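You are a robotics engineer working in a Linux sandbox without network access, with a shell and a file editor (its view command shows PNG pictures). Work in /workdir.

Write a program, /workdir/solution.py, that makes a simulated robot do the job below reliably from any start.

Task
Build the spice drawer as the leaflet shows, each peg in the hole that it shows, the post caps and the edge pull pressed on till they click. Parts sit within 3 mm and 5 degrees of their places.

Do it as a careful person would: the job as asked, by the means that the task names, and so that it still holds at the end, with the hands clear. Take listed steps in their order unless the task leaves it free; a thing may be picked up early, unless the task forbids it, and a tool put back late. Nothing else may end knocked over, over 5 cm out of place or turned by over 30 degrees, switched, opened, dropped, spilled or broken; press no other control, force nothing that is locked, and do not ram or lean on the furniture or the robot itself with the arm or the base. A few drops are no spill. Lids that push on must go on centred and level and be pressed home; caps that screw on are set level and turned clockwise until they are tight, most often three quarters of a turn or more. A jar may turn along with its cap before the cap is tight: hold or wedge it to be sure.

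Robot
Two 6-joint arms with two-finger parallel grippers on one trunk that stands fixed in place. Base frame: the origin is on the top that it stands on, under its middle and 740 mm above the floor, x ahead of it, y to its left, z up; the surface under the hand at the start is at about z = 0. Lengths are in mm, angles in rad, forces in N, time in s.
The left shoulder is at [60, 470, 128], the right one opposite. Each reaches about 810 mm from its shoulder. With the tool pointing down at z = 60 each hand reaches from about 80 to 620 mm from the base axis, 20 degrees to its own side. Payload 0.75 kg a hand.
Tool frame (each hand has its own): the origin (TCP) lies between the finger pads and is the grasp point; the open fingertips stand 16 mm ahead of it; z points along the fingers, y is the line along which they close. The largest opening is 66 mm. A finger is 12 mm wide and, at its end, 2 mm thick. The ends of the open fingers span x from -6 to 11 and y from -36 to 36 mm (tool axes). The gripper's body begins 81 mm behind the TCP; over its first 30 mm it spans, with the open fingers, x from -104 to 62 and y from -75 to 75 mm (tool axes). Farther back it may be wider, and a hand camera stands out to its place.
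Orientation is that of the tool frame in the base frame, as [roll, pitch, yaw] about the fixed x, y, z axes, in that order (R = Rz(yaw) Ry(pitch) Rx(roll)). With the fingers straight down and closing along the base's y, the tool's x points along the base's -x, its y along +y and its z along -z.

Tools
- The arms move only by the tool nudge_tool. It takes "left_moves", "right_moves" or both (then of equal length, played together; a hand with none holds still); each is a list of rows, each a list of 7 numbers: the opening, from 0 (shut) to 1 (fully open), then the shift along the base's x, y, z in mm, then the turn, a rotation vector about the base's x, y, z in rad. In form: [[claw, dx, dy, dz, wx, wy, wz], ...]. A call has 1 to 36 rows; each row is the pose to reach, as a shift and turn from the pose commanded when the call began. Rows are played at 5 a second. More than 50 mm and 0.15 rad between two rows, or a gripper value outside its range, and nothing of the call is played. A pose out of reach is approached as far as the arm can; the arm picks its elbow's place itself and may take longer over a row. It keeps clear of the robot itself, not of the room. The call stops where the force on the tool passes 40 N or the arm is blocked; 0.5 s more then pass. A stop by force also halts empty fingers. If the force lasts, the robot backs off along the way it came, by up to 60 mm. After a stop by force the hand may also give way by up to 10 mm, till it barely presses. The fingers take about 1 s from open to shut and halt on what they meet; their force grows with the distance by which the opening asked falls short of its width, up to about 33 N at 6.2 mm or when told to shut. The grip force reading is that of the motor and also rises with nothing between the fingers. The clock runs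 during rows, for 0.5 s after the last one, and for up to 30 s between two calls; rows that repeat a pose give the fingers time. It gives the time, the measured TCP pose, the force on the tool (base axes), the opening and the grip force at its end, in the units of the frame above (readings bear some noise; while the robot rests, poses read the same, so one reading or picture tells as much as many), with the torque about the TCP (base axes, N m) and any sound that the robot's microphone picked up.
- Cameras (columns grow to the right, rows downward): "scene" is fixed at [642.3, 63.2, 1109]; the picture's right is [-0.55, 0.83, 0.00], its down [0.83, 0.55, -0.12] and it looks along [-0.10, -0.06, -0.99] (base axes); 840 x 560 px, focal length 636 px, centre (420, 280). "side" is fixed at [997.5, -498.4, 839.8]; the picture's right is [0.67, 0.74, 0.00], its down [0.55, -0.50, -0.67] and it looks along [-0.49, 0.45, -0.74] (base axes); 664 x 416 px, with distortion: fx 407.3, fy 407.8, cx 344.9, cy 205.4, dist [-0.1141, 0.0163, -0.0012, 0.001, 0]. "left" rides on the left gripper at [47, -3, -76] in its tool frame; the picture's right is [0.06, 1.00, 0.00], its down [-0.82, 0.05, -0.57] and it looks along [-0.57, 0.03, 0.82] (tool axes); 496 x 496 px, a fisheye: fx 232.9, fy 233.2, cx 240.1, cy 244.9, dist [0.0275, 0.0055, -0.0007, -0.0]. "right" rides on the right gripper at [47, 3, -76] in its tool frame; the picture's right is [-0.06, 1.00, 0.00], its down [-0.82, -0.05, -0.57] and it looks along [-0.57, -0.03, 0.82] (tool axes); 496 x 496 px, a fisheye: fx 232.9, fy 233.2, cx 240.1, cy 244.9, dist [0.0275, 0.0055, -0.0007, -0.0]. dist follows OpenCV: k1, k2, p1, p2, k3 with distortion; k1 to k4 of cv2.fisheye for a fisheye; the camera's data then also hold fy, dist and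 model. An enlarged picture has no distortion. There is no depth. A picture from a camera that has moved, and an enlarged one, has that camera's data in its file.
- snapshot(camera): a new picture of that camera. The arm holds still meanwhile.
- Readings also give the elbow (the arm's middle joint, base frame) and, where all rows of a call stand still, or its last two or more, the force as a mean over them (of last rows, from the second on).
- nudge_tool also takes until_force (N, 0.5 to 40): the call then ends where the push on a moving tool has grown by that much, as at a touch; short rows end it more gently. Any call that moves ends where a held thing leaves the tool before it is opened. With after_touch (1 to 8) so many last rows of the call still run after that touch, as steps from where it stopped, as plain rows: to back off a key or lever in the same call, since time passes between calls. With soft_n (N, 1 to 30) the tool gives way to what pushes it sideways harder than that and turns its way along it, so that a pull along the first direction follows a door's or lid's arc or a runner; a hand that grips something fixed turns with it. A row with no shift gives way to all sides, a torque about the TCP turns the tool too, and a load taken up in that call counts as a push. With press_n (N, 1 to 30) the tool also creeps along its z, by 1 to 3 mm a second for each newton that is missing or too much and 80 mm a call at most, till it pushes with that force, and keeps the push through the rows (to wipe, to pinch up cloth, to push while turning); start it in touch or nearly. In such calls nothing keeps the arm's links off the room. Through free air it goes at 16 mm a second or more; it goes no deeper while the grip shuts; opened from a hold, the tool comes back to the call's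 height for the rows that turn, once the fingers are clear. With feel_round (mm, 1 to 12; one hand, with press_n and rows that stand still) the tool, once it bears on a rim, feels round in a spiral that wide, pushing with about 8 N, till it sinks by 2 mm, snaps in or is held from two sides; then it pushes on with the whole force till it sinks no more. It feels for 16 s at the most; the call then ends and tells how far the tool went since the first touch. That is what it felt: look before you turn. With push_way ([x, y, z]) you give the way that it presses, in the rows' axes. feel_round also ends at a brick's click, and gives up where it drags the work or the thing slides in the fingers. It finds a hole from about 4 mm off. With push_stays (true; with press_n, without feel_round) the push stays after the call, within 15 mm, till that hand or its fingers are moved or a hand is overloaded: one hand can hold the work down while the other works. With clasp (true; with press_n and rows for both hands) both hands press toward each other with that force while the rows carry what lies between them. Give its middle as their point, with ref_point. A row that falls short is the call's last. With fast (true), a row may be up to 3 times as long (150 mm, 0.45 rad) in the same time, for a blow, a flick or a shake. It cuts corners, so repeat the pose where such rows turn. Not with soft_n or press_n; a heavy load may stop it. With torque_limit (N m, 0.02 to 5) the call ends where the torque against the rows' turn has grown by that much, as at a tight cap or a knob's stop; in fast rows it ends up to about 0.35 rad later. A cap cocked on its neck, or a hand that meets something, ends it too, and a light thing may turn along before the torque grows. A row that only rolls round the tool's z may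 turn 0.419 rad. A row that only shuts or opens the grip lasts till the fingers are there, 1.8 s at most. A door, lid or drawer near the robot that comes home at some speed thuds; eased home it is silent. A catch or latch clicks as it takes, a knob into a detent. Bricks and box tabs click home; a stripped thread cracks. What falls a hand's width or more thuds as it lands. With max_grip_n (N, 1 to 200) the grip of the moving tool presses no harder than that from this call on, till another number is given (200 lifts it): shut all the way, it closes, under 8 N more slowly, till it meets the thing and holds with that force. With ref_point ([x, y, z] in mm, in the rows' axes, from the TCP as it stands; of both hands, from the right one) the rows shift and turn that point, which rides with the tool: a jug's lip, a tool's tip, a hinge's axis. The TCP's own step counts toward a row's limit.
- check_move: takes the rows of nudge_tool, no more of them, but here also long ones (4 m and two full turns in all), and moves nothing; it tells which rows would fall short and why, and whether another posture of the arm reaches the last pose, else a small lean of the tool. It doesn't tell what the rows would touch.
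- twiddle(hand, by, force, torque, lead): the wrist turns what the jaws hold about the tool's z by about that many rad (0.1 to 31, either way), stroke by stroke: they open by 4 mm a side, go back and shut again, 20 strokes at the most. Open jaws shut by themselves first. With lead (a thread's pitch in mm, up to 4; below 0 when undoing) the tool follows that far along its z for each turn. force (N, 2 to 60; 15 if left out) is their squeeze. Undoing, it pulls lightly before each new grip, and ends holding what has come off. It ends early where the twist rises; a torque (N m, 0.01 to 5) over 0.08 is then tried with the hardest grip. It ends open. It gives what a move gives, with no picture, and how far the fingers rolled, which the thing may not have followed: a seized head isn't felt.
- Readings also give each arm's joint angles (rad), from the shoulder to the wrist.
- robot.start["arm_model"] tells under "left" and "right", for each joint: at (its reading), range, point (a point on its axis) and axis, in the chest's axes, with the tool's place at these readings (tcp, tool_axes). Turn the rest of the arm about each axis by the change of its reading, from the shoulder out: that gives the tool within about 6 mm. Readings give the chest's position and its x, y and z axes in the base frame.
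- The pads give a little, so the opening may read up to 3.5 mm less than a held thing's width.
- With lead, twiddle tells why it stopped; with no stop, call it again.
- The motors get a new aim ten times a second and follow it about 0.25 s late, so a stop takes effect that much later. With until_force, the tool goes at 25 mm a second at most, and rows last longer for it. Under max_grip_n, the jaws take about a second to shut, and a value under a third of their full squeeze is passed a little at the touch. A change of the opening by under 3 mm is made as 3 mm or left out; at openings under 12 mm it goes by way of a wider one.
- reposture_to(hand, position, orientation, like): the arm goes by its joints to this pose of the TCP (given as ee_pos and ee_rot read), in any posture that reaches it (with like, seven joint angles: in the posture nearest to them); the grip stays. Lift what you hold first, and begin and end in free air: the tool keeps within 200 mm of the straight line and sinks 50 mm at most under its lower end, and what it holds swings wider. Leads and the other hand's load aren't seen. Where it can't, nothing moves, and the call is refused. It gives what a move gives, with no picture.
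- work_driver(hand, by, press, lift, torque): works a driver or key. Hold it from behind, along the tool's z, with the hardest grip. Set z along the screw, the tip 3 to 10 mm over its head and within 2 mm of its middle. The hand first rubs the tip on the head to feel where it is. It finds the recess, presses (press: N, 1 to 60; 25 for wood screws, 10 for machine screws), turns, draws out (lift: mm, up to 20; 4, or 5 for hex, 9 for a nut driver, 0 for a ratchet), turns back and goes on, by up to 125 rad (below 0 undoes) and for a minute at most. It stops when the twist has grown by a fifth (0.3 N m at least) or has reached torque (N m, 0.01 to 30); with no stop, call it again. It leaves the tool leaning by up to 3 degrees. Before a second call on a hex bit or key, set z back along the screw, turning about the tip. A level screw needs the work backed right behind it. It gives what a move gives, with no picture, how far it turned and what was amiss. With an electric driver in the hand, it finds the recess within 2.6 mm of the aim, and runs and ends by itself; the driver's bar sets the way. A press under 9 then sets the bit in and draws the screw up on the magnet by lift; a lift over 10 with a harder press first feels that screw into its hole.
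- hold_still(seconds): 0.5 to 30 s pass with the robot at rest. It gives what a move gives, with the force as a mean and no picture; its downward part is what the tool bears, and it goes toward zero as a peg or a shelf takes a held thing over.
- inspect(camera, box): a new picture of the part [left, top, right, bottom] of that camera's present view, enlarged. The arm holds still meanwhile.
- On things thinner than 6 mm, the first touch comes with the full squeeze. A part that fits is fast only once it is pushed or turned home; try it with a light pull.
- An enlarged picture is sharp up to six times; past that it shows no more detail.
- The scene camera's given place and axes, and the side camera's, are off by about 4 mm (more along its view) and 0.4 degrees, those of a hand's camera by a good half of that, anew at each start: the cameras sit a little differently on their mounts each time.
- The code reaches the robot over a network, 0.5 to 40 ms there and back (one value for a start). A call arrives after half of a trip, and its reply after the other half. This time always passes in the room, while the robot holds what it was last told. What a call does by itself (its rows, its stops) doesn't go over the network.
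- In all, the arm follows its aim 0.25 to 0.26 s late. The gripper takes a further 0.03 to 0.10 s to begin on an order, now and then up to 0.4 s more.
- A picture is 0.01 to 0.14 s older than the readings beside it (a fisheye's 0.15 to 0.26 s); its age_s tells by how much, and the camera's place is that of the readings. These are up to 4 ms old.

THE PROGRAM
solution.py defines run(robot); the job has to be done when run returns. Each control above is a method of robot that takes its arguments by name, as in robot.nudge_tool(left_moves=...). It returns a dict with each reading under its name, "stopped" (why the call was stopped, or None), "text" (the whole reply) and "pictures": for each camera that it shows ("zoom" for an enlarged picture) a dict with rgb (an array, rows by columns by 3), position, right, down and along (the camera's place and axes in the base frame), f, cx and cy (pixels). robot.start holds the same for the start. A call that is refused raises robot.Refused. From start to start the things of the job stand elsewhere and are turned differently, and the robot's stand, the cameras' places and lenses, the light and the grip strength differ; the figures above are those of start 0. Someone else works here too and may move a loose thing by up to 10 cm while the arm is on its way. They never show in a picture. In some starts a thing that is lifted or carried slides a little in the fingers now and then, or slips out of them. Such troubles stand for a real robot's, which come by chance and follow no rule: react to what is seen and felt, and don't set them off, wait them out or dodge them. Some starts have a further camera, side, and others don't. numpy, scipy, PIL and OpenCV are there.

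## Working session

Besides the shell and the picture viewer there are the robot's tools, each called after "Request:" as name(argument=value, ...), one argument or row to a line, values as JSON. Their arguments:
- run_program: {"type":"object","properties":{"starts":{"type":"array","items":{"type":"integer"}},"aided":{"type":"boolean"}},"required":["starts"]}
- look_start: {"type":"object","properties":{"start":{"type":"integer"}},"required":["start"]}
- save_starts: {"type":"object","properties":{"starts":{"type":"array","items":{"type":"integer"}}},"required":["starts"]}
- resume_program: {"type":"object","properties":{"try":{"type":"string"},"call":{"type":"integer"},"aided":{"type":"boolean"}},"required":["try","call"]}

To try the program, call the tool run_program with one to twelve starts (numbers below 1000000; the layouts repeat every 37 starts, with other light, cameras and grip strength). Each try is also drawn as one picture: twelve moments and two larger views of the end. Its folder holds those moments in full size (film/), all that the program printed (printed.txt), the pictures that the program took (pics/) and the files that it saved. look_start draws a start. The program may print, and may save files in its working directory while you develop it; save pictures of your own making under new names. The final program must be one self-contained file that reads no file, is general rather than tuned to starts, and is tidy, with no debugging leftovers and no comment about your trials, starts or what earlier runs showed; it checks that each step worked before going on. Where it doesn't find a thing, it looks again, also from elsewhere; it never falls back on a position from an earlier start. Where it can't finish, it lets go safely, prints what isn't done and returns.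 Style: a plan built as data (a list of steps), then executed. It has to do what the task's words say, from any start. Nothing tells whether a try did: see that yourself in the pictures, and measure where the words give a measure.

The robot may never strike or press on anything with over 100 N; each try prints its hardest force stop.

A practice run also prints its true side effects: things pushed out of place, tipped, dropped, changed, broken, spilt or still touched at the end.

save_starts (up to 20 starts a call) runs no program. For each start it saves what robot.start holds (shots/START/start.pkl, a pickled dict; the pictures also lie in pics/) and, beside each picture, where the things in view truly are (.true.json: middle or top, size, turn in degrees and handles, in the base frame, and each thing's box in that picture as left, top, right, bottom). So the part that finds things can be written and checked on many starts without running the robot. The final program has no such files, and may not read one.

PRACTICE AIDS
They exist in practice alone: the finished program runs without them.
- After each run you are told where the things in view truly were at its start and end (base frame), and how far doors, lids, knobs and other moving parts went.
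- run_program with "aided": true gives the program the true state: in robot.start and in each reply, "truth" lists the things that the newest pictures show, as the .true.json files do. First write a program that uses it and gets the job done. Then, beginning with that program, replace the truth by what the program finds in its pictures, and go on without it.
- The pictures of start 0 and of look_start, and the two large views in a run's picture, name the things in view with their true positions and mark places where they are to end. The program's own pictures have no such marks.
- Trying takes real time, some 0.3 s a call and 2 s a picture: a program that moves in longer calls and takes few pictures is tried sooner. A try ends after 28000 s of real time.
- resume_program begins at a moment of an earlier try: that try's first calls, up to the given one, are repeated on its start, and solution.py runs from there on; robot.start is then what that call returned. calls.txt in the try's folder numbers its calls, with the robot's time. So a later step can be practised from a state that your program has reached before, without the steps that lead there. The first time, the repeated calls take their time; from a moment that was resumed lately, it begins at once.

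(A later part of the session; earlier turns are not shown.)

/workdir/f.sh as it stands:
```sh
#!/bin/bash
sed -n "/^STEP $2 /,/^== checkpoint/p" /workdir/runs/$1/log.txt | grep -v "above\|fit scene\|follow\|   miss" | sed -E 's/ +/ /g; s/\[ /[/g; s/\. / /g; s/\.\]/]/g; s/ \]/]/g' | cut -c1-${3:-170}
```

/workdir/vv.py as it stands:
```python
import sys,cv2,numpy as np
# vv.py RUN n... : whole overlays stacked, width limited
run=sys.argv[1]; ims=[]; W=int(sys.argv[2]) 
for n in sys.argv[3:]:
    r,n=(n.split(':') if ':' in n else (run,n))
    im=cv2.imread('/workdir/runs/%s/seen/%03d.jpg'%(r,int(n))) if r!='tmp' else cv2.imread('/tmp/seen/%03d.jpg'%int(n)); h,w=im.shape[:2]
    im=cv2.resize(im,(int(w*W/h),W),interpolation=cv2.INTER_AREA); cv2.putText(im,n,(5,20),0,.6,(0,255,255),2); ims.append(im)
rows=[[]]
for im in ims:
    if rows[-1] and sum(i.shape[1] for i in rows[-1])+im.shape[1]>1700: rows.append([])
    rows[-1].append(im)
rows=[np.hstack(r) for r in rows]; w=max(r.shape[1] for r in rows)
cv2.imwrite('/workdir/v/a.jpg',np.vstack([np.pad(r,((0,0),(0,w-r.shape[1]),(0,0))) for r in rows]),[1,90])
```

```bash
cd /workdir && cat src/work.py
```

```text
# ---------------------------------------------------------------- fitting the parts

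SEATED, POST_LEAN = (1.5, 1, 4, 2, 2, 2), 0.7


@dataclass
class Step:
    """One part to fit: its place on the drawer bottom, how it goes in, and the heights over its place at which it may catch.
    It is let go drop mm over its place; one that clicks on is brought in with its outer side lowered by the angle dip."""
    kind: Kind
    place: np.ndarray
    how: object
    ledges: tuple
    drop: float = 0.0
    dip: float = 0.0
    part: Thing = None

    def __str__(self):
        return f"the {self.kind.name} at ({self.place[0, 3]:.0f}, {self.place[1, 3]:.0f}) on the drawer bottom"

    @property
    def release(self):
        return shifted(self.place, UP * self.drop)

    @property
    def rise(self):
        return self.ledges[0] + 14 - self.drop

    @property
    def outward(self):
        return unit(np.sign(self.place[:3, 3]) * (1, 1, 0))

    def strain(self, arm, board, G):
        """What it costs an arm with these grips to dip the part."""
        dipped = turned_about(self.place, self.place[:3, 3], np.cross(UP, self.outward) * self.dip)
        return awkwardness(arm.posture(board @ dipped @ G)) / 2 if self.dip else 0.0

    @property
    def done(self):
        return self.part is not None and self.part.fitted

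    def do(self, cell):
        for fixture in cell.fixtures:
            if fixture is cell.board or any(part.holder is fixture for part in cell.loose(self.kind)):
                follow(cell, fixture)
        for part in [part for part in cell.things if part.glimpse and (part.kind is self.kind or cell.in_the_way(part))]:
            size_up(cell, part)
        if not cell.loose(self.kind):
            seek(cell, self.kind, retrieve)
        parts = cell.loose(self.kind)
        fit_part(cell, fetch(cell, self, [part for part in parts if part.holder is cell.board] or parts), self)

    def costs(self, cell, arm, leeway=0.0):
        """What it costs an arm to fit its load as it holds it, for each turn that leaves the part the same."""
        G = self.kind.turns @ inv(arm.load.local)
        cost = access_cost(arm, cell.board.T @ self.release @ G, arm.load_width, self.rise, RELEASE_SPREAD, cell.obstacles().at(SAME, -leeway))
        return cost + self.strain(arm, cell.board.T, G)


class Fitting:
    """An arm with a part over the place where the part belongs, and the other hand looking on.
    Offsets are poses of the part in the frame of that place; lag is how far the arm trails them on its way down."""

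    def __init__(self, cell, arm, step):
        self.cell, self.arm, self.step, self.part, self.lag = cell, arm, step, arm.load, SAME
        self.snags, self.clicks, self.engaged = 0, cell.link.clicks, False
        self.turn = np.argmin(np.minimum(step.costs(cell, arm), 50 + step.costs(cell, arm, LEEWAY)))
        self.place = step.place @ step.kind.turns[self.turn]
        self.outward = step.outward @ self.place[:3, :3]
        self.check_room()
        cell.travel_near(arm, [self.tool(at(0, 0, step.ledges[0] + extra)) for extra in (40, 30, 20, 14)])
        cell.watch(arm, self.goal @ np.array([at(0, 0, step.ledges[0] + 3), at(0, 0, step.drop)]))
        self.look(np.zeros(3))
        self.check_room()

    def check_room(self):
        if np.isinf(self.step.costs(self.cell, self.arm, LEEWAY)[self.turn]):
            raise Trouble(f"the {self.part.kind.name} can't be fitted as it lies in the fingers")

    def lowest(self, top):
        """How far down from a height the hand has room to take the part."""
        heights = np.linspace(top, self.step.drop, 30)
        tools = shifted(self.goal @ inv(self.part.local), heights[:, None] * UP)
        costs = access_cost(self.arm, tools, self.arm.load_width, 0, RELEASE_SPREAD, self.cell.obstacles())
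        return heights[np.logical_and.accumulate(np.isfinite(costs))].min(initial=top)

    @property
    def goal(self):
        return self.cell.board.T @ self.place

    @property
    def offset(self):
        return inv(self.goal) @ self.part.T

    @property
    def held(self):
        """The point of the part that lies between the pads."""
        return apply(inv(self.part.local), PAD_MIDDLE[:3, 3])

    def tool(self, offset):
        return self.goal @ inv(self.lag) @ offset @ inv(self.part.local)

    def where(self, point):
        """How far a point of the part is from where it belongs."""
        return apply(self.offset, point) - point

    def look(self, nose):
        """Measures the offset anew; but not along a panel that is engaged, as what it touches then leans with it."""
        points = np.vstack([around(apply(T, nose), 22) for T in (self.part.T, self.goal @ at(0, 0, self.step.ledges[0]))])
        held = self.held
        before = self.where(held)
        look_at_load(self.cell, self.arm, self.cell.drawer, points)
        if self.engaged:
            log('   held back %.1f' % (before - self.where(held))[0])  #dev
            self.arm.bias = shifted(self.arm.bias, self.goal[:3, 0] * (before - self.where(held))[0])
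        state(self, 'look', nose)  #dev

    @property
    def clicked(self):
        return self.cell.link.clicks > self.clicks

    def try_bearing(self, offsets, point, force=0.0, aside=(0, 0, 0), speed=2.0):
        """Goes through the offsets with a point of the part pressing down by a force, and aside; says whether it came through."""
        point = apply(self.part.local, point)
        return self.arm.bear([self.tool(o) for o in offsets], self.goal[:3, :3] @ aside - UP * force, point, speed) and self.arm.holds

    def bear(self, *how, **more):
        if not self.try_bearing(*how, **more):
            check_hold(self.arm)
            raise Snag(f"the {self.part.kind.name} met with too much force")

    def line_up(self, nose, start, offset, tolerance):
        """Comes from start to an offset, each time by the same way so that the joints' friction acts alike,
        till the nose is over its spot within the tolerance."""
        for attempt in range(4):
            self.bear([start], nose, speed=5)
            self.bear([offset], nose, speed=3)
            self.lag = self.offset @ inv(offset) @ self.lag
            state(self, 'lined', nose)  #dev
            if attempt == 0:
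                self.look(nose)
            miss = apply(self.offset, nose) - apply(offset, nose)
            if norm(miss * (1, 1, 0.3)) < tolerance * (1 + attempt / 4):
                return

    def peck(self, nose, ledge, offset, spots, aside, tolerance):
        """Lines the nose up over one spot after another and sets it down, till it is felt and then seen to sink past the ledge.
        offset gives the part's offset for a spot and a height of the nose."""
        for spot in spots:
            self.line_up(nose, offset(spot + aside, ledge + 10), offset(spot, ledge + 3), tolerance)
            self.bear([offset(spot, ledge - 6)], nose)
            state(self, 'felt', nose)  #dev
            if self.where(nose)[2] < ledge - 2.5:
                self.look(nose)
                if self.where(nose)[2] < ledge - 2.5:
                    return
        raise Snag(f"the {self.part.kind.name} didn't find its way in")

    def check_seat(self, height, *points):
        for point in points:
            miss = self.where(point)
            if miss[2] > height or norm(miss[:2]) > 8 or self.offset[2, 2] < np.cos(10 * DEG):
                raise Snag(f"the {self.part.kind.name} didn't go home")

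    def draw_out(self):
        """Sets the part straight where it is, so that it doesn't take its neighbours along, and lifts it clear."""
        self.arm.relax()
        self.look(np.zeros(3))
        self.lag, self.engaged = SAME, False
        heights = [max(self.where(nose)[2] for nose in self.part.kind.noses), self.step.ledges[0] + 14]
        self.bear([at(0, 0, height) for height in (heights[0], max(heights))], np.zeros(3), speed=3)


def state(job, tag, nose=(0, 0, 0)):  #dev
    log('  ', tag, job.where(nose), 'tilt', vec(job.offset)[3:], 'F', np.array(job.arm.reading('wrist_force')), 'call', CALLS[0])  #dev


def push_in(job):
    """Pegs and posts: pecks at the hole till the part goes in, presses it home, and sets it upright so that it can't spring when let go."""
    ledge = job.step.ledges[0]
    nose = np.array([0, 0, -ledge])
    sideways = unit(np.cross(UP, job.arm.T[:3, 3] - job.arm.shoulder)) @ job.goal[:3, :3]
    spots = [rot_z(2.4 * k + job.snags)[:2, 0] * max(0, (0.3 + 0.15 * job.snags) * (k - 1)) for k in range(7)]
    job.peck(nose, ledge, lambda spot, height: at(*spot, height), spots, 4 * sideways[:2], 0.45)
    for force in (6.0, 9.0, 6.0, 6.0):
        job.bear([at(0, 0, 2)], nose, force)
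        state(job, 'home', nose)  #dev
        job.look(nose)
        if job.where(nose)[2] < 1.2 and norm(job.offset[:2, 2]) < DEG:
            break
        job.lag = shifted(job.lag, 0.6 * job.where(job.held) * (1, 1, 0))
    job.check_seat(5, nose)


def slide_in(job):
    """Panels: at each ledge, pecks in first the end that is nearer the fingers and then the other;
    then lowers the part as far as the hand has room. From there it slides home by its weight; one that jams rides on a rib."""
    ledges, middle = job.step.ledges, apply(inv(job.part.local), (0, 0, 0))
    first, second = sorted(job.part.kind.noses, key=lambda nose: norm(nose - middle))
    along, length = unit(first - second), norm(first - second)
    across = np.cross(UP, along)
    spots = np.array([0, 0, 1, -1, 2, -2, 3, -3]) * (0.7 + 0.2 * job.snags)
    spots[0] = (0, -1, 1)[job.snags]
    if not job.step.drop:
        spots = (spots + POST_LEAN) * (job.outward @ across)

    def ends(aside, height, other_aside, other_height, shift):
        turning = (across * (other_height - height) - UP * (other_aside - aside)) / length
        return shifted(turned_about(SAME, first, turning), across * aside + UP * height + along * shift)

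    for ledge, shift in zip(ledges, (2.2, 1.0)):
        job.peck(first, ledge, lambda spot, height: ends(spot, height, spot, ledge + 7, -shift), spots, 4, 0.6)
        job.engaged = True
        job.bear([ends(0, ledge - 6, 0, ledge + 9, shift)], first)
        job.peck(second, ledge, lambda spot, height: ends(0, ledge - 7, spot, height, shift), spots, 4, 0.6)
        job.bear([at(0, 0, ledge - 11)], middle)
        job.look(first)
        job.check_seat(ledge - 5, first, second)
    height = ledges[-1] - 11
    lowest = job.lowest(height)
    log('   lowest %.0f' % lowest, vec(job.part.local @ job.arm.grasp))  #dev
    while height > lowest and job.where(middle)[2] < height + 6:
        height = max(height - 15, lowest)
        job.bear([at(0, 0, height)], middle, speed=4)
        state(job, 'lower', first)  #dev
    if not height:
        job.bear([SAME], middle, 2.0)
    job.look(first)
    job.check_seat(ledges[-1] - 5, first, second)
    job.check_seat(lowest + 9, middle)


def hook_over(job, nose, slant=SAME):
    """Dips a rim over the outer side of its seat, draws it in against that side, and levels it till the inner rim drops too."""
    ledge, out = job.step.ledges[0], job.outward

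    def dipped(aside, height, share=1.0):
        return shifted(turned_about(SAME, nose, np.cross(UP, out) * job.step.dip * share) @ slant, out * aside + UP * height)

    job.arm.go(job.tool(dipped(0, ledge + 14, 0.5)), speed=8)
    job.look(nose)
    job.arm.go(job.tool(dipped(5, ledge + 6)), speed=3)
    state(job, 'near', nose)  #dev
    for weight in 1.2 + job.snags + 0.8 * np.arange(3):
        job.bear([dipped(5, ledge)], nose, weight)
        state(job, 'down', nose)  #dev
        if job.where(nose)[2] < ledge + 1.2:
            break
    for pull in (2.0, 3.0):
        for share, more in ((1, 0), (-0.2, 0.3)):
            job.bear([dipped(-3, ledge, share)], nose, weight + more, -pull * out)
            state(job, 'drawn' if share == 1 else 'level', nose)  #dev
            if job.where(nose) @ out < -10:
                raise Snag(f"the {job.part.kind.name} slipped off its seat")
        job.bear([dipped(0, ledge - 4, 0)], nose, weight + 0.8)
        state(job, 'back', nose)  #dev
        if job.where(nose)[2] > ledge - 3:
            job.look(nose)
        if job.where(nose)[2] < ledge - 3 or job.clicked:
            return
        weight += 0.8
    raise Snag(f"the {job.part.kind.name} didn't slip over its seat")


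def press_home(job):
    """Presses harder and harder, keeping the part centred, till it clicks or the fingers can do no more."""
    aside, middle = np.zeros(2), np.zeros(3)
    for force in range(4, 37, 4):
        if job.clicked or job.arm.reading("wrist_force")[2] > 28 or not job.try_bearing([at(*aside, 1)], middle, force):
            break
        aside -= 0.7 * job.where(middle)[:2]
        state(job, 'force %d' % force)  #dev
    job.arm.relax()
    if job.arm.holds and not job.clicked:
        job.look(middle)
        job.check_seat(5, middle)


def cap_on(job):
    hook_over(job, np.array([0, 0, -job.step.ledges[0]]))
    press_home(job)


def pull_on(job):
    """Sets the pull astride the front with one end low, slides that end against the end of the notch, and lowers the other."""
    along = np.array([0, 1, 0]) * np.sign((inv(job.goal) @ job.arm.T)[1, 2] + 1e-9) * -1
    end = 40 * along
    slant = shifted(turned_about(SAME, end, np.cross(UP, along) * 4 * DEG), -4 * along)
    hook_over(job, end - UP * job.step.ledges[0], slant)
    job.bear([slant], end, 2.0)
    state(job, 'sunk', end)  #dev
    job.look(end)
    job.bear([shifted(slant, 6 * along)], end, 1.5, 1.5 * along)
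    state(job, 'slid', end)  #dev
    job.bear([pose(2 * along)], np.zeros(3), 2.0, 1.0 * along)
    state(job, 'flat', end)  #dev
    job.look(end)
    job.check_seat(job.step.ledges[0] - 2, end, -end)
    press_home(job)


def press_down(cell, point, proud, most):
    """Presses a point of the drawer that stands proud with shut fingertips, harder and harder up to a force, or till something clicks."""
    cell.park()
    heading, pitch, roll = (a.ravel() for a in np.meshgrid(np.arange(-180, 180, 10) * DEG, np.arange(0.2, 1.05, 0.1), (0, np.pi)))
    tips = np.c_[np.where(roll, -3.5, 7), 0 * roll, 16 + 0 * roll]
    tools = tool_pose(point, heading, pitch) @ rot_z(roll) @ pose(-tips)
    costs = {arm: access_cost(arm, shifted(tools, UP * (8 - proud)), 0, 30 + proud, 0, cell.obstacles()) + 2 * pitch for arm in cell.arms}
    arm = min(costs, key=lambda arm: costs[arm].min())
    if np.isinf(costs[arm].min()):
        return
    tool, tip, clicks = tools[costs[arm].argmin()], tips[costs[arm].argmin()], cell.link.clicks
    arm.grip(0)
    cell.travel_near(arm, [shifted(tool, UP * height) for height in (60, 35)])
    cell.believe(cell.from_hands({arm: around(point, 60)}, {}, cell.drawer))
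    arrive(arm, shifted(tool, UP * 6), shifted(tool, UP * 20), 1.5)
    for force in np.arange(3, most + 1, 5):
        if cell.link.clicks > clicks or not arm.bear([shifted(tool, -UP * proud)], -UP * force, tip, speed=2):
            break
        log('   press', force, apply(arm.T, tip) - point, np.array(arm.reading('wrist_force')))  #dev
        tool = shifted(tool, -0.7 * (apply(arm.T, tip) - point) * (1, 1, 0))
    arm.relax()
    arm.go(shifted(tool, UP * 30), speed=6)
    arm.grip(66)


def top_of(part, T):
    """Where to press on a part at T: the middle of its top, or for a panel a point towards its higher end."""
    high = part.kind.shape.bounds[1]
    reach = 0.6 * high[0] * np.sign(T[2, 0]) if part.kind.long else 0
    return apply(T, (reach, 0, high[2]))


def check_fit(cell, arm, part, height):
    """Looks how a part that has been let go at a height sits, and presses it down if it stands proud;
    if it isn't in its place even then, it counts as loose again."""
    place = part.T
    points = np.vstack([part.corners, around(shifted(place, UP * height)[:3, 3], 35)])
    offsets = offset_grid((6, 2), (6, 2), (8 + height / 2, 2), (6, 3), (6, 2), 0) + (0, 0, 4 + height / 2, 0, 0, 0)
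    for presses in range(3):
        body = cell.from_hands({arm: points, arm.other: points}, {part: SEATED}, cell.drawer, offsets)[part]
        miss = as_vector(inv(place) @ body.T)
        log('  seat', part.kind.name, '%.2f/%d' % (body.score, body.count), vec(inv(place) @ body.T))  #dev
        if body.score < SEEN:
            cell.forget(part)
            break
        centred = norm(miss[:2]) < 4.5 and norm(miss[3:]) < 8 * DEG
        if centred and miss[2] < 2.8:
            return
        if presses == 2 or not centred:
            part.put(body.T, cell.board)
            part.fitted = False
            break
        posts = {arm: arm.read_joints() for arm in cell.arms}
        press_down(cell, top_of(part, body.T), miss[2], 13)
        cell.park()
        for watcher, post in posts.items():
            cell.travel(watcher, post)
    raise Trouble(f"the {part.kind.name} didn't stay in its place")


def fit_part(cell, arm, step):
    """Fits the part that a hand holds, starting afresh where it snags; lets go and checks how it sits."""
    job = Fitting(cell, arm, step)
    while True:
        try:
            step.how(job)
            break
        except Snag as snag:
            log('SNAG', snag, 'call', CALLS[0])  #dev
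            job.snags += 1
            job.draw_out()
            if job.snags == 3:
                raise snag
            job.check_room()
    step.part, job.part.fitted, height = job.part, True, max(0, job.where(step.kind.shape.middle)[2])
    release(cell, arm, job.goal, cell.board, 3.0 if step.how is push_in else 0.0)
    check_fit(cell, arm, job.part, height)
    if step.dip and not job.clicked:
        press_down(cell, top_of(job.part, job.goal), 0, 43)
    cell.park(arm.other, arm)


def share_caps(cell):
    """Passes caps across the bare drawer bottom till each hand has two on its own side of the table."""
    for _ in range(8):
        follow(cell, cell.board)
        caps = cell.loose(CAP_KIND)
        passing = [cap for cap in caps if cap.holder is cell.board]
        own = {arm: [cap for cap in caps if cap not in passing and cap.T[1, 3] * arm.side > 0] for arm in cell.arms}
        taker = min(own, key=lambda arm: len(own[arm]))
        if passing:
            poses, room = table_spots(cell, passing[0], taker, CAP_KIND.rests[:1])
            costs = [access_cost(taker, poses @ tool_pose((0, 0, 20), 0, pitch), 66, LIFT, 0, cell.obstacles()) for pitch in (0, 0.9)]
            parts, T = passing, poses[np.argmin(np.minimum(costs, 20).sum(0) - room / 10 + 100 * (room < 15))]
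        elif len(own[taker.other]) > 2:
            parts, T = own[taker.other], cell.board.T @ at(-30, np.clip(apply(inv(cell.board.T), cell.board.T[:3, 3] * (1, 0, 1))[1], -90, 90), 8.1)
        else:
            return
        step = Step(CAP_KIND, inv(cell.board.T) @ T, None, (18,))
        arm = fetch(cell, step, parts)
        put_down(cell, arm, T @ CAP_KIND.turns[step.costs(cell, arm).argmin()])
        cell.park()


# ---------------------------------------------------------------- sliding the drawer within reach

# An arm counts as blocked if its aim lies much more than OVERREACH mm beyond what it presses on.
FINGERTIP, SQUEEZE, OVERREACH = np.array([0.0, 0.0, 14.0]), 10.0, 52.0


def stances(cell, steps):
    """Poses for the drawer near the one it first had, with a cost for how hard the steps that are left would be there; the best first."""
    start = cell.board.T
    poses = np.array([start] + [pose((x, y, 0)) @ cell.home @ rot_z(degrees * DEG)
                                for x in (0, -10, -20, -30) for y in range(-24, 25, 12) for degrees in range(-24, 25, 3)])
    others = Blocks.joined([t.kind.shape.blocks.at(t.T, t.kind.margin) for t in cell.things if cell.board not in (t, t.holder)])
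    room = np.min([BOTTOM.blocks.at(np.array([blend(start, T, s) for T in poses])).clearance(others) for s in (0.5, 1)], 0)
    distance, angle = np.array([gap(start, T) for T in poses]).T
    cost = np.where(distance + angle > 1e-3, 2 + 2 * ramp(room, 10, 4) + 100 * (room < 3) + distance / 40 + 4 * angle, 0)
    built = [BOTTOM.blocks]
    for step in steps:
        if not step.done:
            G, width, weakness = step.kind.grips
            G = (step.kind.turns[:, None] @ G).reshape(-1, 4, 4)
            width, weakness = np.tile(width, len(step.kind.turns)), np.tile(weakness + step.kind.blindness(), len(step.kind.turns))
            some = cell.random.permutation(np.flatnonzero((G[:, 2, 2] < 0) & (weakness < 4)))[:500]
            weakness = weakness[some] + tightness(step.release @ G[some], width[some], RELEASE_SPREAD, Blocks.joined(built))
            grips = Grips(None, G[some], width[some], weakness).sample(120)
            least = np.min([(reach_cost(arm, poses[:, None] @ step.release @ grips.G, step.rise) + step.strain(arm, poses[:, None], grips.G)
                             + grips.cost).min(1) for arm in cell.arms], 0)
            cost += np.minimum(least, 10) ** 2 / 4
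        built.append(step.kind.shape.blocks.at(step.place))
    log('  stance', vec(inv(start) @ poses[cost.argmin()]), '%.1f' % cost.min(), 'room %.1f' % room[cost.argmin()], 'as is %.1f' % cost[(distance + angle).argmin()])  #dev
    return poses[np.argsort(cost)]


def pinch_poses(cell, goal, middle):
    """For each hand, the tool's pose on the drawer bottom with its shut fingers just off the side edge, or the foot of a post there,
    about so far in front of the middle; None if there is no room."""
    board, holds = cell.board, {}
    heading, pitch, roll = (a.ravel() for a in np.meshgrid(np.arange(-180, 180, 10) * DEG, np.arange(0.1, 1.05, 0.1), (0, np.pi)))
    skew = 40 * np.clip(yaw_of(inv(board.T) @ goal) / (10 * DEG), -1, 1)
    for arm, side in zip(cell.arms, SIDE.values()):
        xs = np.clip(middle - side * skew + np.array([-25, 0, 25]), -110, 110)
        feet = [t.local[0, 3] for t in cell.drawer if t.kind is POST_KIND and norm(t.local[:2, 3] - (xs[1], 128 * side)) < 10]
        spots = [(x, 148 * side, -10) for x in xs] + [(x, 148 * side, 7) for x in feet]
        tools = np.concatenate([tool_pose(spot, heading, pitch) @ rot_z(roll) @ pose(-FINGERTIP) for spot in spots])
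        own = Blocks.joined([t.kind.shape.blocks.at(t.local if t.fitted else SAME) for t in cell.drawer])
        cost = tightness(shifted(tools, (0, 4 * side, 0)), np.zeros(len(tools)), 0, own) + 6 * (tools[:, 1, 2] * side + 0.45) ** 2
        cost += 3 * ((tools @ pose(FINGERTIP))[:, 2, 3] > 0)
        cost += np.max([access_cost(arm, blend(board.T, goal, s) @ tools, 0, 40, 0, cell.obstacles(*cell.drawer)) for s in (0, 0.5, 1)], 0)
        if np.isinf(cost.min()):
            return None
        holds[arm] = tools[cost.argmin()]
        log('  pinch', arm.hand, '%.1f' % cost.min(), apply(tools[cost.argmin()], FINGERTIP), tools[cost.argmin()][:3, 2] * 10)  #dev
    return holds


def slide_drawer(cell, goal, holds):
    """Pinches the drawer bottom by its side edges between both hands' fingertips and slides it to a new pose."""
    board, start = cell.board, cell.board.T
    for arm, hold in holds.items():
        beside = start @ shifted(hold, (0, 4 * arm.side, 0))
        arm.grip(0)
        cell.travel_near(arm, [beside @ at(0, 0, -back) for back in (70, STAND_OFF)])
        cell.believe(cell.from_hands({arm: around(apply(beside, FINGERTIP), 60)}, {}, cell.drawer + cell.fixtures))
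        arm.go(beside @ at(0, 0, -STAND_OFF), beside, speed=6)
    drag = {arm: np.zeros(3) for arm in holds}

    def push(way, squeeze):
        for arm in holds:
            give = arm.give(FINGERTIP)
            inward = give @ way[-1, :3, 1] * -arm.side
            squeeze = min(squeeze, (OVERREACH - unit(inward) @ give @ drag[arm]) / norm(inward))
        aims = {arm: arm.aims_along(arm.joints_for(way @ hold), drag[arm] - way[:, :3, 1] * arm.side * squeeze, FINGERTIP) for arm, hold in holds.items()}
        ran = play(cell.link, aims)
        log('  tips %.1f' % squeeze, [apply(inv(way[-1]) @ arm.T, FINGERTIP) for arm in holds], [np.array(arm.reading('wrist_force')) for arm in holds], [d.copy() for d in drag.values()])  #dev
        return ran

    holds = {arm: shifted(hold, (0, -6 * arm.side, 0)) for arm, hold in holds.items()}
    for squeeze in (1.0, SQUEEZE / 2, SQUEEZE):
        if not push(np.array([start] * 6), squeeze):
            raise Trouble("the arms met something as they took hold of the drawer bottom")
        if squeeze == SQUEEZE / 2:
            holds = {arm: inv(start) @ arm.T for arm in holds}
    tips, done = np.array([apply(hold, FINGERTIP) for hold in holds.values()]), 0.0
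    for share in (0.2, 0.5, 0.8, 1, 1, 1):
        meant = blend(start, goal, share)
        ran = push(np.array([blend(start, goal, s) for s in np.linspace(done, share, 9)[1:]] + [meant]), SQUEEZE)
        now = np.array([apply(inv(meant) @ arm.T, FINGERTIP) for arm in holds])
        if abs(norm(now[0] - now[1]) - norm(tips[0] - tips[1])) > 14 or np.abs(now[:, 2] - tips[:, 2]).max() > 10:
            raise Trouble("the drawer bottom slipped from between the fingertips")
        swing = rot_z(np.cross(unit(tips[0] - tips[1]), unit(now[0] - now[1]))[2])
        board.put(meant @ shifted(swing, (now - apply(swing, tips)).mean(0) * (1, 1, 0)))
        distance, angle = gap(board.T, goal)
        log('  slid', share, vec(inv(meant) @ board.T))  #dev
        if not ran or distance < 3 and angle < DEG:
            break
        for arm, tip, rise in zip(holds, tips, now[:, 2] - tips[:, 2]):
            pull = drag[arm][:2] + 0.8 * np.linalg.solve(arm.give(FINGERTIP)[:2, :2], (apply(meant, tip) - apply(board.T, tip))[:2])
            drag[arm] = np.r_[pull * min(1, 0.4 * SQUEEZE / max(norm(pull), 1e-9)), np.clip(drag[arm][2] - 0.4 * rise, -4, 0)]
        done = share
    play(cell.link, {arm: arm.slack_aims() for arm in holds})
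    for arm in holds:
        aside = shifted(arm.T, board.T[:3, 1] * 5 * arm.side)
        arm.go(aside, aside @ at(0, 0, -STAND_OFF), speed=6)
    cell.park()
    log('  believed', vec(inv(goal) @ board.T))  #dev
    look_round(cell)
    log('  seen', vec(inv(goal) @ board.T))  #dev


def bring_within_reach(cell, steps):
    """Slides the drawer, if need be, to where the steps that are left can best be done."""
    for _ in range(3):
        for goal, middle in itertools.product(stances(cell, steps)[:12], (-15, -70, 45, -150, 150)):
            if np.abs(apply(goal, BOTTOM.corners) - cell.board.corners).max() < 5:
                return
            holds = pinch_poses(cell, goal, middle)
            if holds:
                slide_drawer(cell, goal, holds)
                break
```

```bash
cd /workdir && ./f.sh 064_start154 5 220 | grep -v "tips\|pinch\|slid \|#[0-9]* hand\|follow" | head -70; ls runs/064_start154/film
```

```text
STEP 5 the peg at (66, 30) on the drawer bottom
 route 2.4 [517.3 441.7 11.2] [('l', array([0.7, -2.7, 47.7]), 'h105 p0.79 r0')]
 closed l 16.2 off [1.9 1.1 0.2 0.1 -0 0.1] F 32.4
 watch 3.5 [-57.1 -193.9 90.9] y [0.7 0.7 0]
 look [-0.9 2.8 51.6] tilt [-0.8 -0.1 -0.2] F [-4.2 3.8 -0.9] call 429
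 lined [-1.1 1.4 19.5] tilt [0.6 -0 0.1] F [1 -1.5 0.9] call 431
 look [-1.3 1.7 19.5] tilt [0.7 0 0.2] F [1 -1.5 0.9] call 435
 lined [0 -0.7 11.7] tilt [-0.6 -0 -0] F [1.2 -1.1 1.3] call 437
 lined [0.1 -0.6 12.8] tilt [0.1 0 -0.2] F [2.6 -1.7 -0.1] call 439
 lined [-0.9 -0.9 13.1] tilt [-0.2 0 0.1] F [0 0.3 1.1] call 441
 felt [-0.1 0.2 5.9] tilt [-0.1 0.2 0.1] F [2.5 -1 1.7] call 442
 look [0.2 0 6.1] tilt [-0.1 0.2 0] F [2.5 -1 1.7] call 446
 home [0.6 -0.9 0.3] tilt [-0.3 0 -0.2] F [0.1 0.9 6.6] call 447
 look [0.2 0.2 0.1] tilt [0.8 0.4 -0.2] F [0.1 0.9 6.6] call 451
TROUBLE things aren't where they were call 458 
 #126 at the trouble
 marks cap [-0 -23.4]
 watch 2.6 [-134.8 -31 101.6] y [1 -0.2 -0.1]
 #167 size up peg 0.84/171 [-0 0 -0.2 7 -10.6 -1.5] err[2.2 0.1 0.1]
 watch 2.2 [42.6 173.1 133.3] y [0 -1 -0.1]
 #169 size up peg 0.88/228 [-0 -0 -0.6 -3.8 -0.4 1.2] err[2.9 0.6 0.1]
 watch 2.0 [-137.7 33.7 98.5] y [0.9 -0.5 -0.1]
 #171 size up peg 0.83/200 [0 0.3 0 -6.2 -6.6 1.3] err[2.7 -0.3 -0]
 route 1.6 [458.3 66.1 30.9] [('l', array([1.4, 5.1, 53.5]), 'h-105 p1.31 r0')]
 closed l 16.5 off [-0.7 0.2 0.2 -0 0.1 -0.1] F 32.4
 watch 4.8 [-107.3 -29.3 131] y [0.9 -0.3 0]
 look [-0 3.6 49.5] tilt [0.8 0.9 0.4] F [0.7 0.1 0.7] call 549
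 lined [1.3 -0.3 13.7] tilt [0.3 -0.2 0.1] F [0.9 0 1.6] call 551
 look [1 -0.2 13.8] tilt [0.3 0.2 -0] F [0.9 0 1.6] call 555
 lined [-0.6 -1.2 14.8] tilt [-0.3 0.3 -0.3] F [0.8 -0.1 1.5] call 557
 lined [0.6 -0 13.9] tilt [-0.1 -0.1 -0.1] F [1.4 0.2 0.8] call 559
 felt [-0.3 0.3 5.6] tilt [-0 -0 0] F [1.3 0.7 1.3] call 560
 look [-0.1 0.2 5.6] tilt [-0 -0.2 0.1] F [1.3 0.7 1.3] call 564
 home [-0.6 -0 0.1] tilt [0.1 0.2 0.2] F [-1.6 1 7.5] call 565
 look [0.1 0.3 0] tilt [0.5 -0.4 0.5] F [-1.6 1 7.5] call 569
 seat peg 0.74/342 [-0.5 -0.4 -0 0 0.2 0]
== checkpoint 04 call 578 robot time 882.9 real 1344 cpu 192 MB 307
STEP 5 the peg at (66, 30) on the drawer bottom
 lay aside peg 0 inf
 stance [-4.9 -17.9 0 0 0 3.5] 46.1 room 7.4 as is 55.5
 believed [-1.7 1.9 0 0 -0 -0.6]
 seen [-14.7 2.8 -0 0 -0 8.5]
 stance [0 0 0 0 0 0] 36.5 room -0.0 as is 36.5
TROUBLE there is no way to get the peg to its place call 706 
 #215 at the trouble
 watch 2.3 [-113 -33.5 124.7] y [1 -0 -0.1]
 #226 size up peg 0.81/201 [0 0.1 -0 2.7 3.2 -1.1] err[3.2 0.3 -0.1]
 watch 2.0 [-102.4 98 98.5] y [0.8 -0.6 -0.1]
 #228 size up peg 0.87/202 [0 0.1 2.1 -0.6 -1.5 0] err[3.7 -0.1 -1.5]
 route 4.3 [402 142.1 31] [('l', array([1.6, 5.8, 8]), 'h-105 p1.57 r1'), ('r', array([-0 , -1.3, 48.2]), 'h90 p0.52 r0')]
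 closed l 15.9 off [0.3 0.5 -0.6 -0.1 -0 -0.1] F 33.2
 closed r 16.5 off [-0.2 -1.1 0.4 -0.1 0.3 -0.2] F 33.0
 watch 4.8 [-3.1 204.7 87.2] y [-0.8 0.6 -0]
 look [0.5 -1.4 50.2] tilt [-0.3 0.1 -0.2] F [-0.5 -0.9 1.1] call 763
 lined [-0.8 1 14.9] tilt [0.1 0.1 0.2] F [-0.2 1.9 0.9] call 765
 look [-0.9 0.8 14.9] tilt [0.1 0 0.4] F [-0.2 1.9 0.9] call 769
 lined [0.7 1 18.1] tilt [0.4 -0.2 -0.3] F [1.2 1.6 1.5] call 771
 lined [1.3 -0.9 11.9] tilt [-0.2 0 -0] F [-0.6 1.1 1.3] call 773
 lined [-0.4 -1.2 14.6] tilt [-0.1 -0.1 0.2] F [0.7 1.3 0.5] call 775
 felt [-0.1 2.6 11.2] tilt [0.7 0 -0] F [-1.4 -0.7 7] call 776
 lined [-0 -0.4 12.3] tilt [-0.3 0.1 -0.1] F [-1.5 -2.8 0.6] call 778
 look [-0.2 -2.7 12.3] tilt [-3.2 0.4 0] F [-1.5 -2.8 0.6] call 782
 lined [0.1 0.1 14.2] tilt [0.4 0.1 0] F [0.9 1.3 1] call 784
 felt [0.9 -0.1 3.7] tilt [-0.2 -0 0.1] F [-1.1 -0.3 0.5] call 785
 look [0.8 -0.2 3.6] tilt [-0.2 -0.1 0] F [-1.1 -0.3 0.5] call 789
 home [0.3 -1.5 0.1] tilt [-0.6 0.1 -0.1] F [0.2 -0.3 7.8] call 790
 look [0.2 -0.4 0.1] tilt [0.3 0 0] F [0.2 -0.3 7.8] call 794
 seat peg 0.79/362 [0.2 -0.4 -0.1 -0.1 0.1 0]
== checkpoint 05 call 803 robot time 1234.5 real 1890 cpu 273 MB 406
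STEP 5 the peg at (66, 30) on the drawer bottom
00_0s.png
01_52s.png
02_169s.png
03_319s.png
04_594s.png
05_749s.png
06_998s.png
07_1197s.png
08_1459s.png
09_1710s.png
10_1959s.png
11_2104s.png
```

```bash
cd /workdir && sed -n '/checkpoint 05/,$p' runs/064_start154/log.txt | grep -v "tips\|pinch\|slid \|#[0-9]* hand\|follow" | cut -c1-200 | head -50; grep -n -B12 -A3 "things aren't where" runs/064_start154/log.txt | cut -c1-260 | head -40; ./py vv.py 064_start154 520 126 215
```

```text
== checkpoint 05 call 409 robot time 656.1 real 966 cpu 132 MB 298
STEP 5 the peg at (66, 30) on the drawer bottom
  #118 fit scene 0.81/1190 [516.9 -18.2  22.   -0.   -0.  -17.1]
 route 2.4 [517.3 441.7  11.2] [('l', array([ 0.7, -2.7, 47.7]), 'h105 p0.79 r0')]
  closed l 16.2 off [ 1.9  1.1  0.2  0.1 -0.   0.1] F 32.4
  watch 3.5 [ -57.1 -193.9   90.9] y [0.7 0.7 0. ]
   look [-0.9  2.8 51.6] tilt [-0.8 -0.1 -0.2] F [-4.2  3.8 -0.9] call 429
   lined [-1.1  1.4 19.5] tilt [ 0.6 -0.   0.1] F [ 1.  -1.5  0.9] call 431
   look [-1.3  1.7 19.5] tilt [0.7 0.  0.2] F [ 1.  -1.5  0.9] call 435
   lined [ 0.  -0.7 11.7] tilt [-0.6 -0.  -0. ] F [ 1.2 -1.1  1.3] call 437
   lined [ 0.1 -0.6 12.8] tilt [ 0.1  0.  -0.2] F [ 2.6 -1.7 -0.1] call 439
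   lined [-0.9 -0.9 13.1] tilt [-0.2  0.   0.1] F [0.  0.3 1.1] call 441
   felt [-0.1  0.2  5.9] tilt [-0.1  0.2  0.1] F [ 2.5 -1.   1.7] call 442
   look [0.2 0.  6.1] tilt [-0.1  0.2  0. ] F [ 2.5 -1.   1.7] call 446
   home [ 0.6 -0.9  0.3] tilt [-0.3  0.  -0.2] F [0.1 0.9 6.6] call 447
   look [0.2 0.2 0.1] tilt [ 0.8  0.4 -0.2] F [0.1 0.9 6.6] call 451
TROUBLE things aren't where they were call 458 
  #126 at the trouble
  #127 fit scene 0.65/1260 [518.8 -22.5  22.   -0.   -0.  -18.9]
  #128 fit scene 0.64/1215 [518.8 -22.5  22.   -0.   -0.  -18.9]
  #129 fit scene 0.64/1227 [518.8 -22.5  22.   -0.   -0.  -18.9]
  #130 fit scene 0.63/1134 [518.8 -22.5  22.   -0.   -0.  -18.9]
  #131 fit scene 0.63/1164 [518.9 -22.5  22.   -0.   -0.  -18.9]
  #132 fit scene 0.85/2505 [ 526.3 -335.2    9.     0.    -0.    -0.3]
  #133 fit scene 0.81/1485 [514.2 275.4  19.   -0.   -0.   -0.2]
  #134 above back 0.87/299 [-0.  -0.1 -0.  -0.   0.   0. ] err[ 1.3  0.2 -0. ] ribbed 0.86/290 [-0.  -0.1 -0.  -0.   0.  -0. ] err[ 1.3 -0.  -0. ] plain 0.96/215 [-0.  0. -0.  0. -0. -0.] err[ 0.9 -0.
  #135 above cap 0.25/119 [ 0. -0. -0.  0.  0. -0.] cap 0.70/119 [ 0.  -0.1 -0.  -0.   0.  -0. ] post 0.82/109 [-0.1 -0.  -0.  -0.   0.   0. ] err[3.4 1.  0.1] post 0.92/113 [-0.   0.  -0.  -0.   0.  
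  #136 above peg 0.29/144 [-0.1  0.1  0.  -0.  -0.   0. ] err[ 41.9 -13.5  12.9] peg 0.21/139 [ 0.5 -0.1  0.   0.   0.  -0. ] err[34.3 22.7 12.9] peg 0.10/137 [ 0.   0.5  0.  -0.   0.   0. ] err[-75. 
  #137 fit scene 0.40/116 [476.   60.6  22.   -0.6  -1.2  11.1]
  #138 fit scene 0.48/101 [ 506.6    8.8   22.    -0.     2.1 -138.9]
  #139 fit scene 0.16/87 [572.9  59.2  22.    3.2  -0.2  56.1]
  #140 fit scene 0.17/87 [ 592.   -17.2   22.    -0.7    2.1 -153.9]
  #141 above cap 0.72/259 [ 0. -0.  0.  0.  0.  0.] cap 0.80/266 [-0. -0. -0.  0. -0.  0.]
  #142 fit scene 0.48/101 [422.7  79.5  11.2   0.8  -0.7  -3.1]
  #143 fit scene 0.86/137 [660.1 136.6   8.7  87.2 -23.9 -24.1]
  #144 fit scene 0.76/114 [632.7  90.7   9.3  30.8 111.  108.8]
  #145 fit scene 0.88/115 [490.4   5.8  30.9  85.2 -34.5 -34.5]
  #146 fit scene 0.70/139 [453.1 -32.9  31.5  41.6 103.2 100.4]
  #147 fit scene 0.87/133 [458.5  66.1  31.2  59.2 -84.7 -83.3]
  #148 fit scene 0.38/101 [660.7 122.9  11.2   1.7   0.3  -0. ]
  #149 fit scene 0.44/116 [469.3 -28.2  33.2   0.    1.2   0.1]
  #150 fit scene 0.47/101 [422.7  79.5  11.2   0.8  -0.7  -4.2]
  #151 fit scene 0.85/137 [660.1 136.6   8.8  87.6 -24.1 -24.1]
  #152 fit scene 0.78/114 [632.8  90.7   9.2  30.6 110.9 109.1]
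  #153 fit scene 0.88/133 [458.5  66.1  31.2  59.1 -84.6 -83.3]
  #154 fit scene 0.62/53 [400.9  87.5   8.9  77.5  54.3  54.4]
  #155 fit scene 0.61/132 [ 469.8  111.3   30.6    7.2 -123.1 -124.7]
  #156 fit scene 0.41/114 [656.7 120.1  11.2  -2.1  -0.3  -0.2]
  #157 fit scene 0.84/137 [660.2 136.7   8.9  87.9 -24.1 -24. ]
  #158 fit scene 0.76/114 [632.8  90.6   9.3  30.6 111.  109. ]
285-  #122 hand l r drawer 0.90/759 peg 0.88/373 [-0.3  0.2  0.1  0.3 -0.1  0. ] err[ 2.5 -0.5  0.4] caml [-0.   0.1  0.5  0.   0.   0. ] camr [-0.2  0.1  0.1  0.1  0.   0.1]
286-   look [-1.3  1.7 19.5] tilt [0.7 0.  0.2] F [ 1.  -1.5  0.9] call 435
287-   lined [ 0.  -0.7 11.7] tilt [-0.6 -0.  -0. ] F [ 1.2 -1.1  1.3] call 437
288-   lined [ 0.1 -0.6 12.8] tilt [ 0.1  0.  -0.2] F [ 2.6 -1.7 -0.1] call 439
289-   lined [-0.9 -0.9 13.1] tilt [-0.2  0.   0.1] F [0.  0.3 1.1] call 441
290-   felt [-0.1  0.2  5.9] tilt [-0.1  0.2  0.1] F [ 2.5 -1.   1.7] call 442
291-  #123 hand l r drawer 0.89/703 peg 0.88/332 [-0.1  0.2  0.1  0.4  0.  -0. ] err[ 2.6 -0.1 -0. ] caml [-0.1 -0.1 -0.2 -0.  -0.1 -0. ] camr [-0.3  0.  -0.  -0.   0.   0. ]
292-   look [0.2 0.  6.1] tilt [-0.1  0.2  0. ] F [ 2.5 -1.   1.7] call 446
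293-   home [ 0.6 -0.9  0.3] tilt [-0.3  0.  -0.2] F [0.1 0.9 6.6] call 447
294-  #124 hand l r drawer 0.88/692 peg 0.87/300 [-0.1  0.2  0.   0.5 -1.3 -0. ] err[ 3.3  0.1 -0. ] caml [-0.  -0.   0.2  0.1  0.   0. ] camr [ 0.   0.3 -0.1  0.1  0.  -0. ]
295-   look [0.2 0.2 0.1] tilt [ 0.8  0.4 -0.2] F [0.1 0.9 6.6] call 451
296-  #125 hand l r drawer 0.58/697 peg 0.34/41 peg 0.08/395 peg 0.10/496 peg 0.23/387 [ 0.3 -0.5  0.7 -0.1  0.7  0. ] err[115.1   1.2  13.6] caml [ 1.6  0.4 -1.   0.8  2.2 -0.6] camr [ 2.9  1.   0.5 -0.2  0.1 -0.4]
297:TROUBLE things aren't where they were call 458 
298-  #126 at the trouble
299-  #127 fit scene 0.65/1260 [518.8 -22.5  22.   -0.   -0.  -18.9]
300-  #128 fit scene 0.64/1215 [518.8 -22.5  22.   -0.   -0.  -18.9]
```

View /workdir/v/a.jpg

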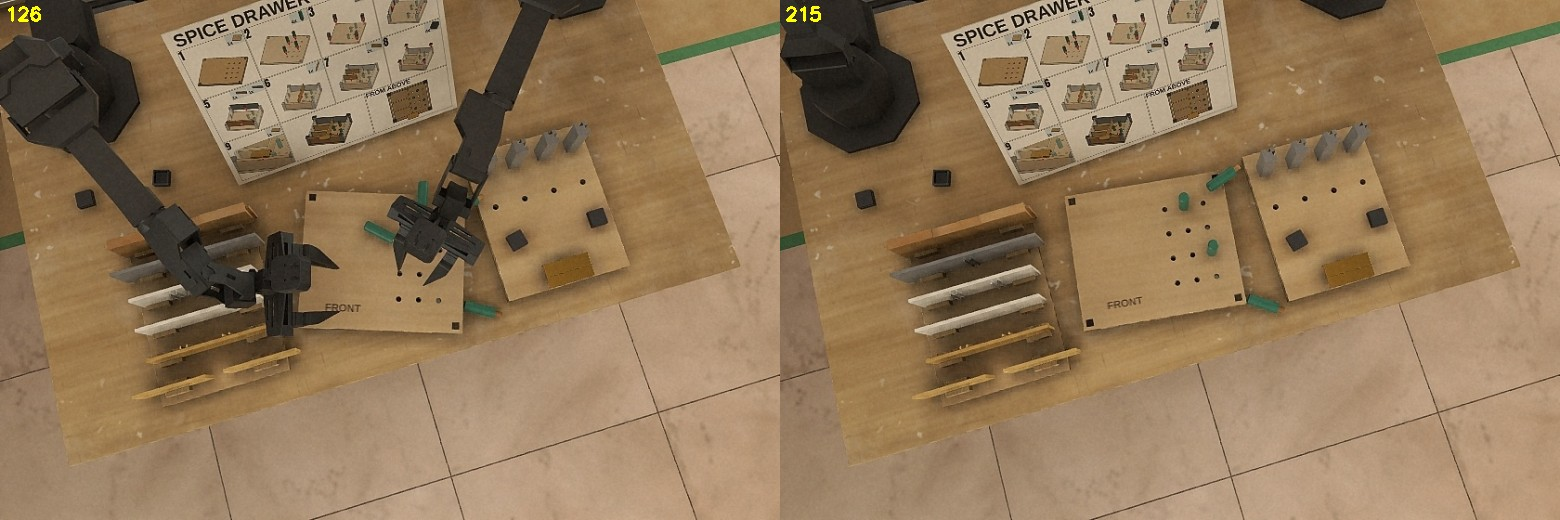

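```bash
cd /workdir && sed -n '445,460p' runs/064_start154/calls.txt; ./py vv.py 064_start154 400 124 125; grep -l "things aren't where" runs/0[56]*/log.txt | wc -l;  grep -B3 "things aren't where" runs/0[56]*/log.txt | grep -v "^--" | cut -c1-230 | tail -40
```

```text
445 709.3 s snapshot
446 709.4 s inspect
447 712.7 s nudge_tool
448 712.7 s snapshot
449 712.7 s inspect
450 712.7 s snapshot
451 712.7 s inspect
452 715.9 s nudge_tool
453 717.2 s nudge_tool
454 719.4 s nudge_tool
455 719.4 s snapshot
456 719.4 s inspect
457 719.4 s snapshot
458 719.5 s inspect
459 721.7 s inspect
460 723.0 s nudge_tool
15
runs/060_start141/log.txt- route 12.2 [370.3 361.9   8.6] [('l', array([11.2,  0. ,  9. ]), 'h180 p0.65 r1')]
runs/060_start141/log.txt-  #359 hand l tray 0.06/363 cap 0.51/212 [-2.2 -6.6 -0.   0.   0.   0.4] caml [ 0.5  2.7  1.1 -2.   0.5 -0.3]
runs/060_start141/log.txt:TROUBLE things aren't where they were call 1524 
runs/060_start141/log.txt-  follow tray 0.31 [ 61.6 -51.3  -0.   -0.   -0.   -1.8] 
runs/060_start141/log.txt- route 12.4 [459.7 282.6  28.3] [('l', array([ 2.5, -0. , 10.7]), 'h-0 p0.92 r0')]
runs/060_start141/log.txt-  #376 hand l tray 0.17/462 cap 0.65/244 [ 1.4 -0.2  0.1 -0.6  0.   1.4] caml [-0.3 -0.9 -0.8 -0.6 -0.2 -1. ]
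runs/060_start141/log.txt:TROUBLE things aren't where they were call 1549 
runs/060_start141/log.txt-    return self.fit_views(pairs, free, used, offsets)  #dev
runs/060_start141/log.txt-           ~~~~~~~~~~~~~~^^^^^^^^^^^^^^^^^^^^^^^^^^^^
runs/060_start141/log.txt-  File "solution.py", line 1604, in fit_views
runs/060_start141/log.txt:    raise Trouble("things aren't where they were")
runs/060_start141/log.txt:<run_path>.Trouble: things aren't where they were
runs/060_start146/log.txt-  #43 hand l drawer 0.91/374 caml [ 1.4 -0.8 -1.3 -0.3 -0.3 -0.2]
runs/060_start146/log.txt-   miss l [1.  2.2 4.2] [ 3. -7. -3.  7. 11. -5.]
runs/060_start146/log.txt-  #44 hand r drawer 0.09/415 camr [-1.3  1.  -0.7  0.4  0.7  0.1]
runs/060_start146/log.txt:TROUBLE things aren't where they were call 147 
runs/060_start147/log.txt-  follow tray 0.89 [-0. -0. -0. -0.  0. -0.] 
runs/060_start147/log.txt- route 3.2 [401.1 349.9  19. ] [('l', array([ 0. ,  4.2, 36.7]), 'h-90 p1.05 r0'), ('r', array([-0. , -2.8, 77.7]), 'h90 p0.79 r0')]
runs/060_start147/log.txt-  #112 hand l drawer 0.33/267 post 0.91/475 [-0.  -0.1  0.1  0.  -0.2 -0.7] err[ 1.  -3.1  0.2] caml [-0.5 -0.1  0.9  0.8 -1.6 -0.2]
runs/060_start147/log.txt:TROUBLE things aren't where they were call 430 
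runs/064_start150/log.txt-  follow drawer bottom 0.95 [-0. -0. -0.  0. -0.  0.] from home [ 0.1  0.1 -0.   0.  -0.  -0. ]
runs/064_start150/log.txt- route 8.7 [553.9 358.7  27.1] [('l', array([ 0. ,  3.5, 10.7]), 'h-90 p0.92 r0')]
runs/064_start150/log.txt-  #27 hand l drawer 0.30/253 cap 0.79/233 [ 0.2 -1.3  0.1  0.2 -0.   0.4] caml [ 2.8  0.4 -0.9  0.8  0.1  0.4]
runs/064_start150/log.txt:TROUBLE things aren't where they were call 57 
runs/064_start151/log.txt-   lined [ 3.1  0.5 73.5] tilt [ 0.6  2.8 -0.1] F [ 2.2 -3.6  0.6] call 1226
runs/064_start151/log.txt-   felt [ 2.4  0.8 63.5] tilt [-0.1  0.1 -0.3] F [ 2.3 -3.2  0.1] call 1227
runs/064_start151/log.txt-  #236 hand r l drawer 0.28/178 long 0.62/592 [-4.9 -0.3 -0.7 -0.2 -3.1  0.2] err[0.1 0.6 0.8] camr [-2.7 -2.5 -2.4 -1.   0.8  0.6] caml [ 0.  0. -0. -0.  0. -0.]
runs/064_start151/log.txt:TROUBLE things aren't where they were call 1231 
runs/064_start153/log.txt-  follow tray 0.78 [-0. -0.  0.  0.  0.  0.] 
runs/064_start153/log.txt- route 3.9 [402.6 360.7  19. ] [('l', array([ 0. ,  5.3, 35.5]), 'h-90 p1.31 r0'), ('r', array([-2.8,  0. , 77.7]), 'h0 p0.79 r0')]
runs/064_start153/log.txt-  #118 hand l drawer 0.41/244 rack 0.38/49 post 0.86/484 [ 0.1 -1.1  0.3  0.4 -0.9 -0.1] err[-4.7 -1.7  0.4] caml [ 1.  -1.3 -1.2 -1.7  1.4  1. ]
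runs/064_start153/log.txt:TROUBLE things aren't where they were call 472 
runs/064_start153/log.txt-  follow tray 0.72 [-0. -0.  0.  0.  0.  0.] 
runs/064_start153/log.txt- route 4.3 [544.5 255.6  27.1] [('l', array([ 0. ,  3.5, 10.7]), 'h-90 p0.92 r0')]
runs/064_start153/log.txt-  #311 hand l drawer 0.40/190 cap 0.74/200 [-0.3 -1.4  0.1 -1.5 -0.   0.4] caml [ 1.9  1.5 -2.4 -0.6  0.7  0. ]
runs/064_start153/log.txt:TROUBLE things aren't where they were call 1603 
runs/064_start154/log.txt-  #124 hand l r drawer 0.88/692 peg 0.87/300 [-0.1  0.2  0.   0.5 -1.3 -0. ] err[ 3.3  0.1 -0. ] caml [-0.  -0.   0.2  0.1  0.   0. ] camr [ 0.   0.3 -0.1  0.1  0.  -0. ]
runs/064_start154/log.txt-   look [0.2 0.2 0.1] tilt [ 0.8  0.4 -0.2] F [0.1 0.9 6.6] call 451
runs/064_start154/log.txt-  #125 hand l r drawer 0.58/697 peg 0.34/41 peg 0.08/395 peg 0.10/496 peg 0.23/387 [ 0.3 -0.5  0.7 -0.1  0.7  0. ] err[115.1   1.2  13.6] caml [ 1.6  0.4 -1.   0.8  2.2 -0.6] camr [ 2.9  1.   0.5 -0.2  0.
runs/064_start154/log.txt:TROUBLE things aren't where they were call 458 
```

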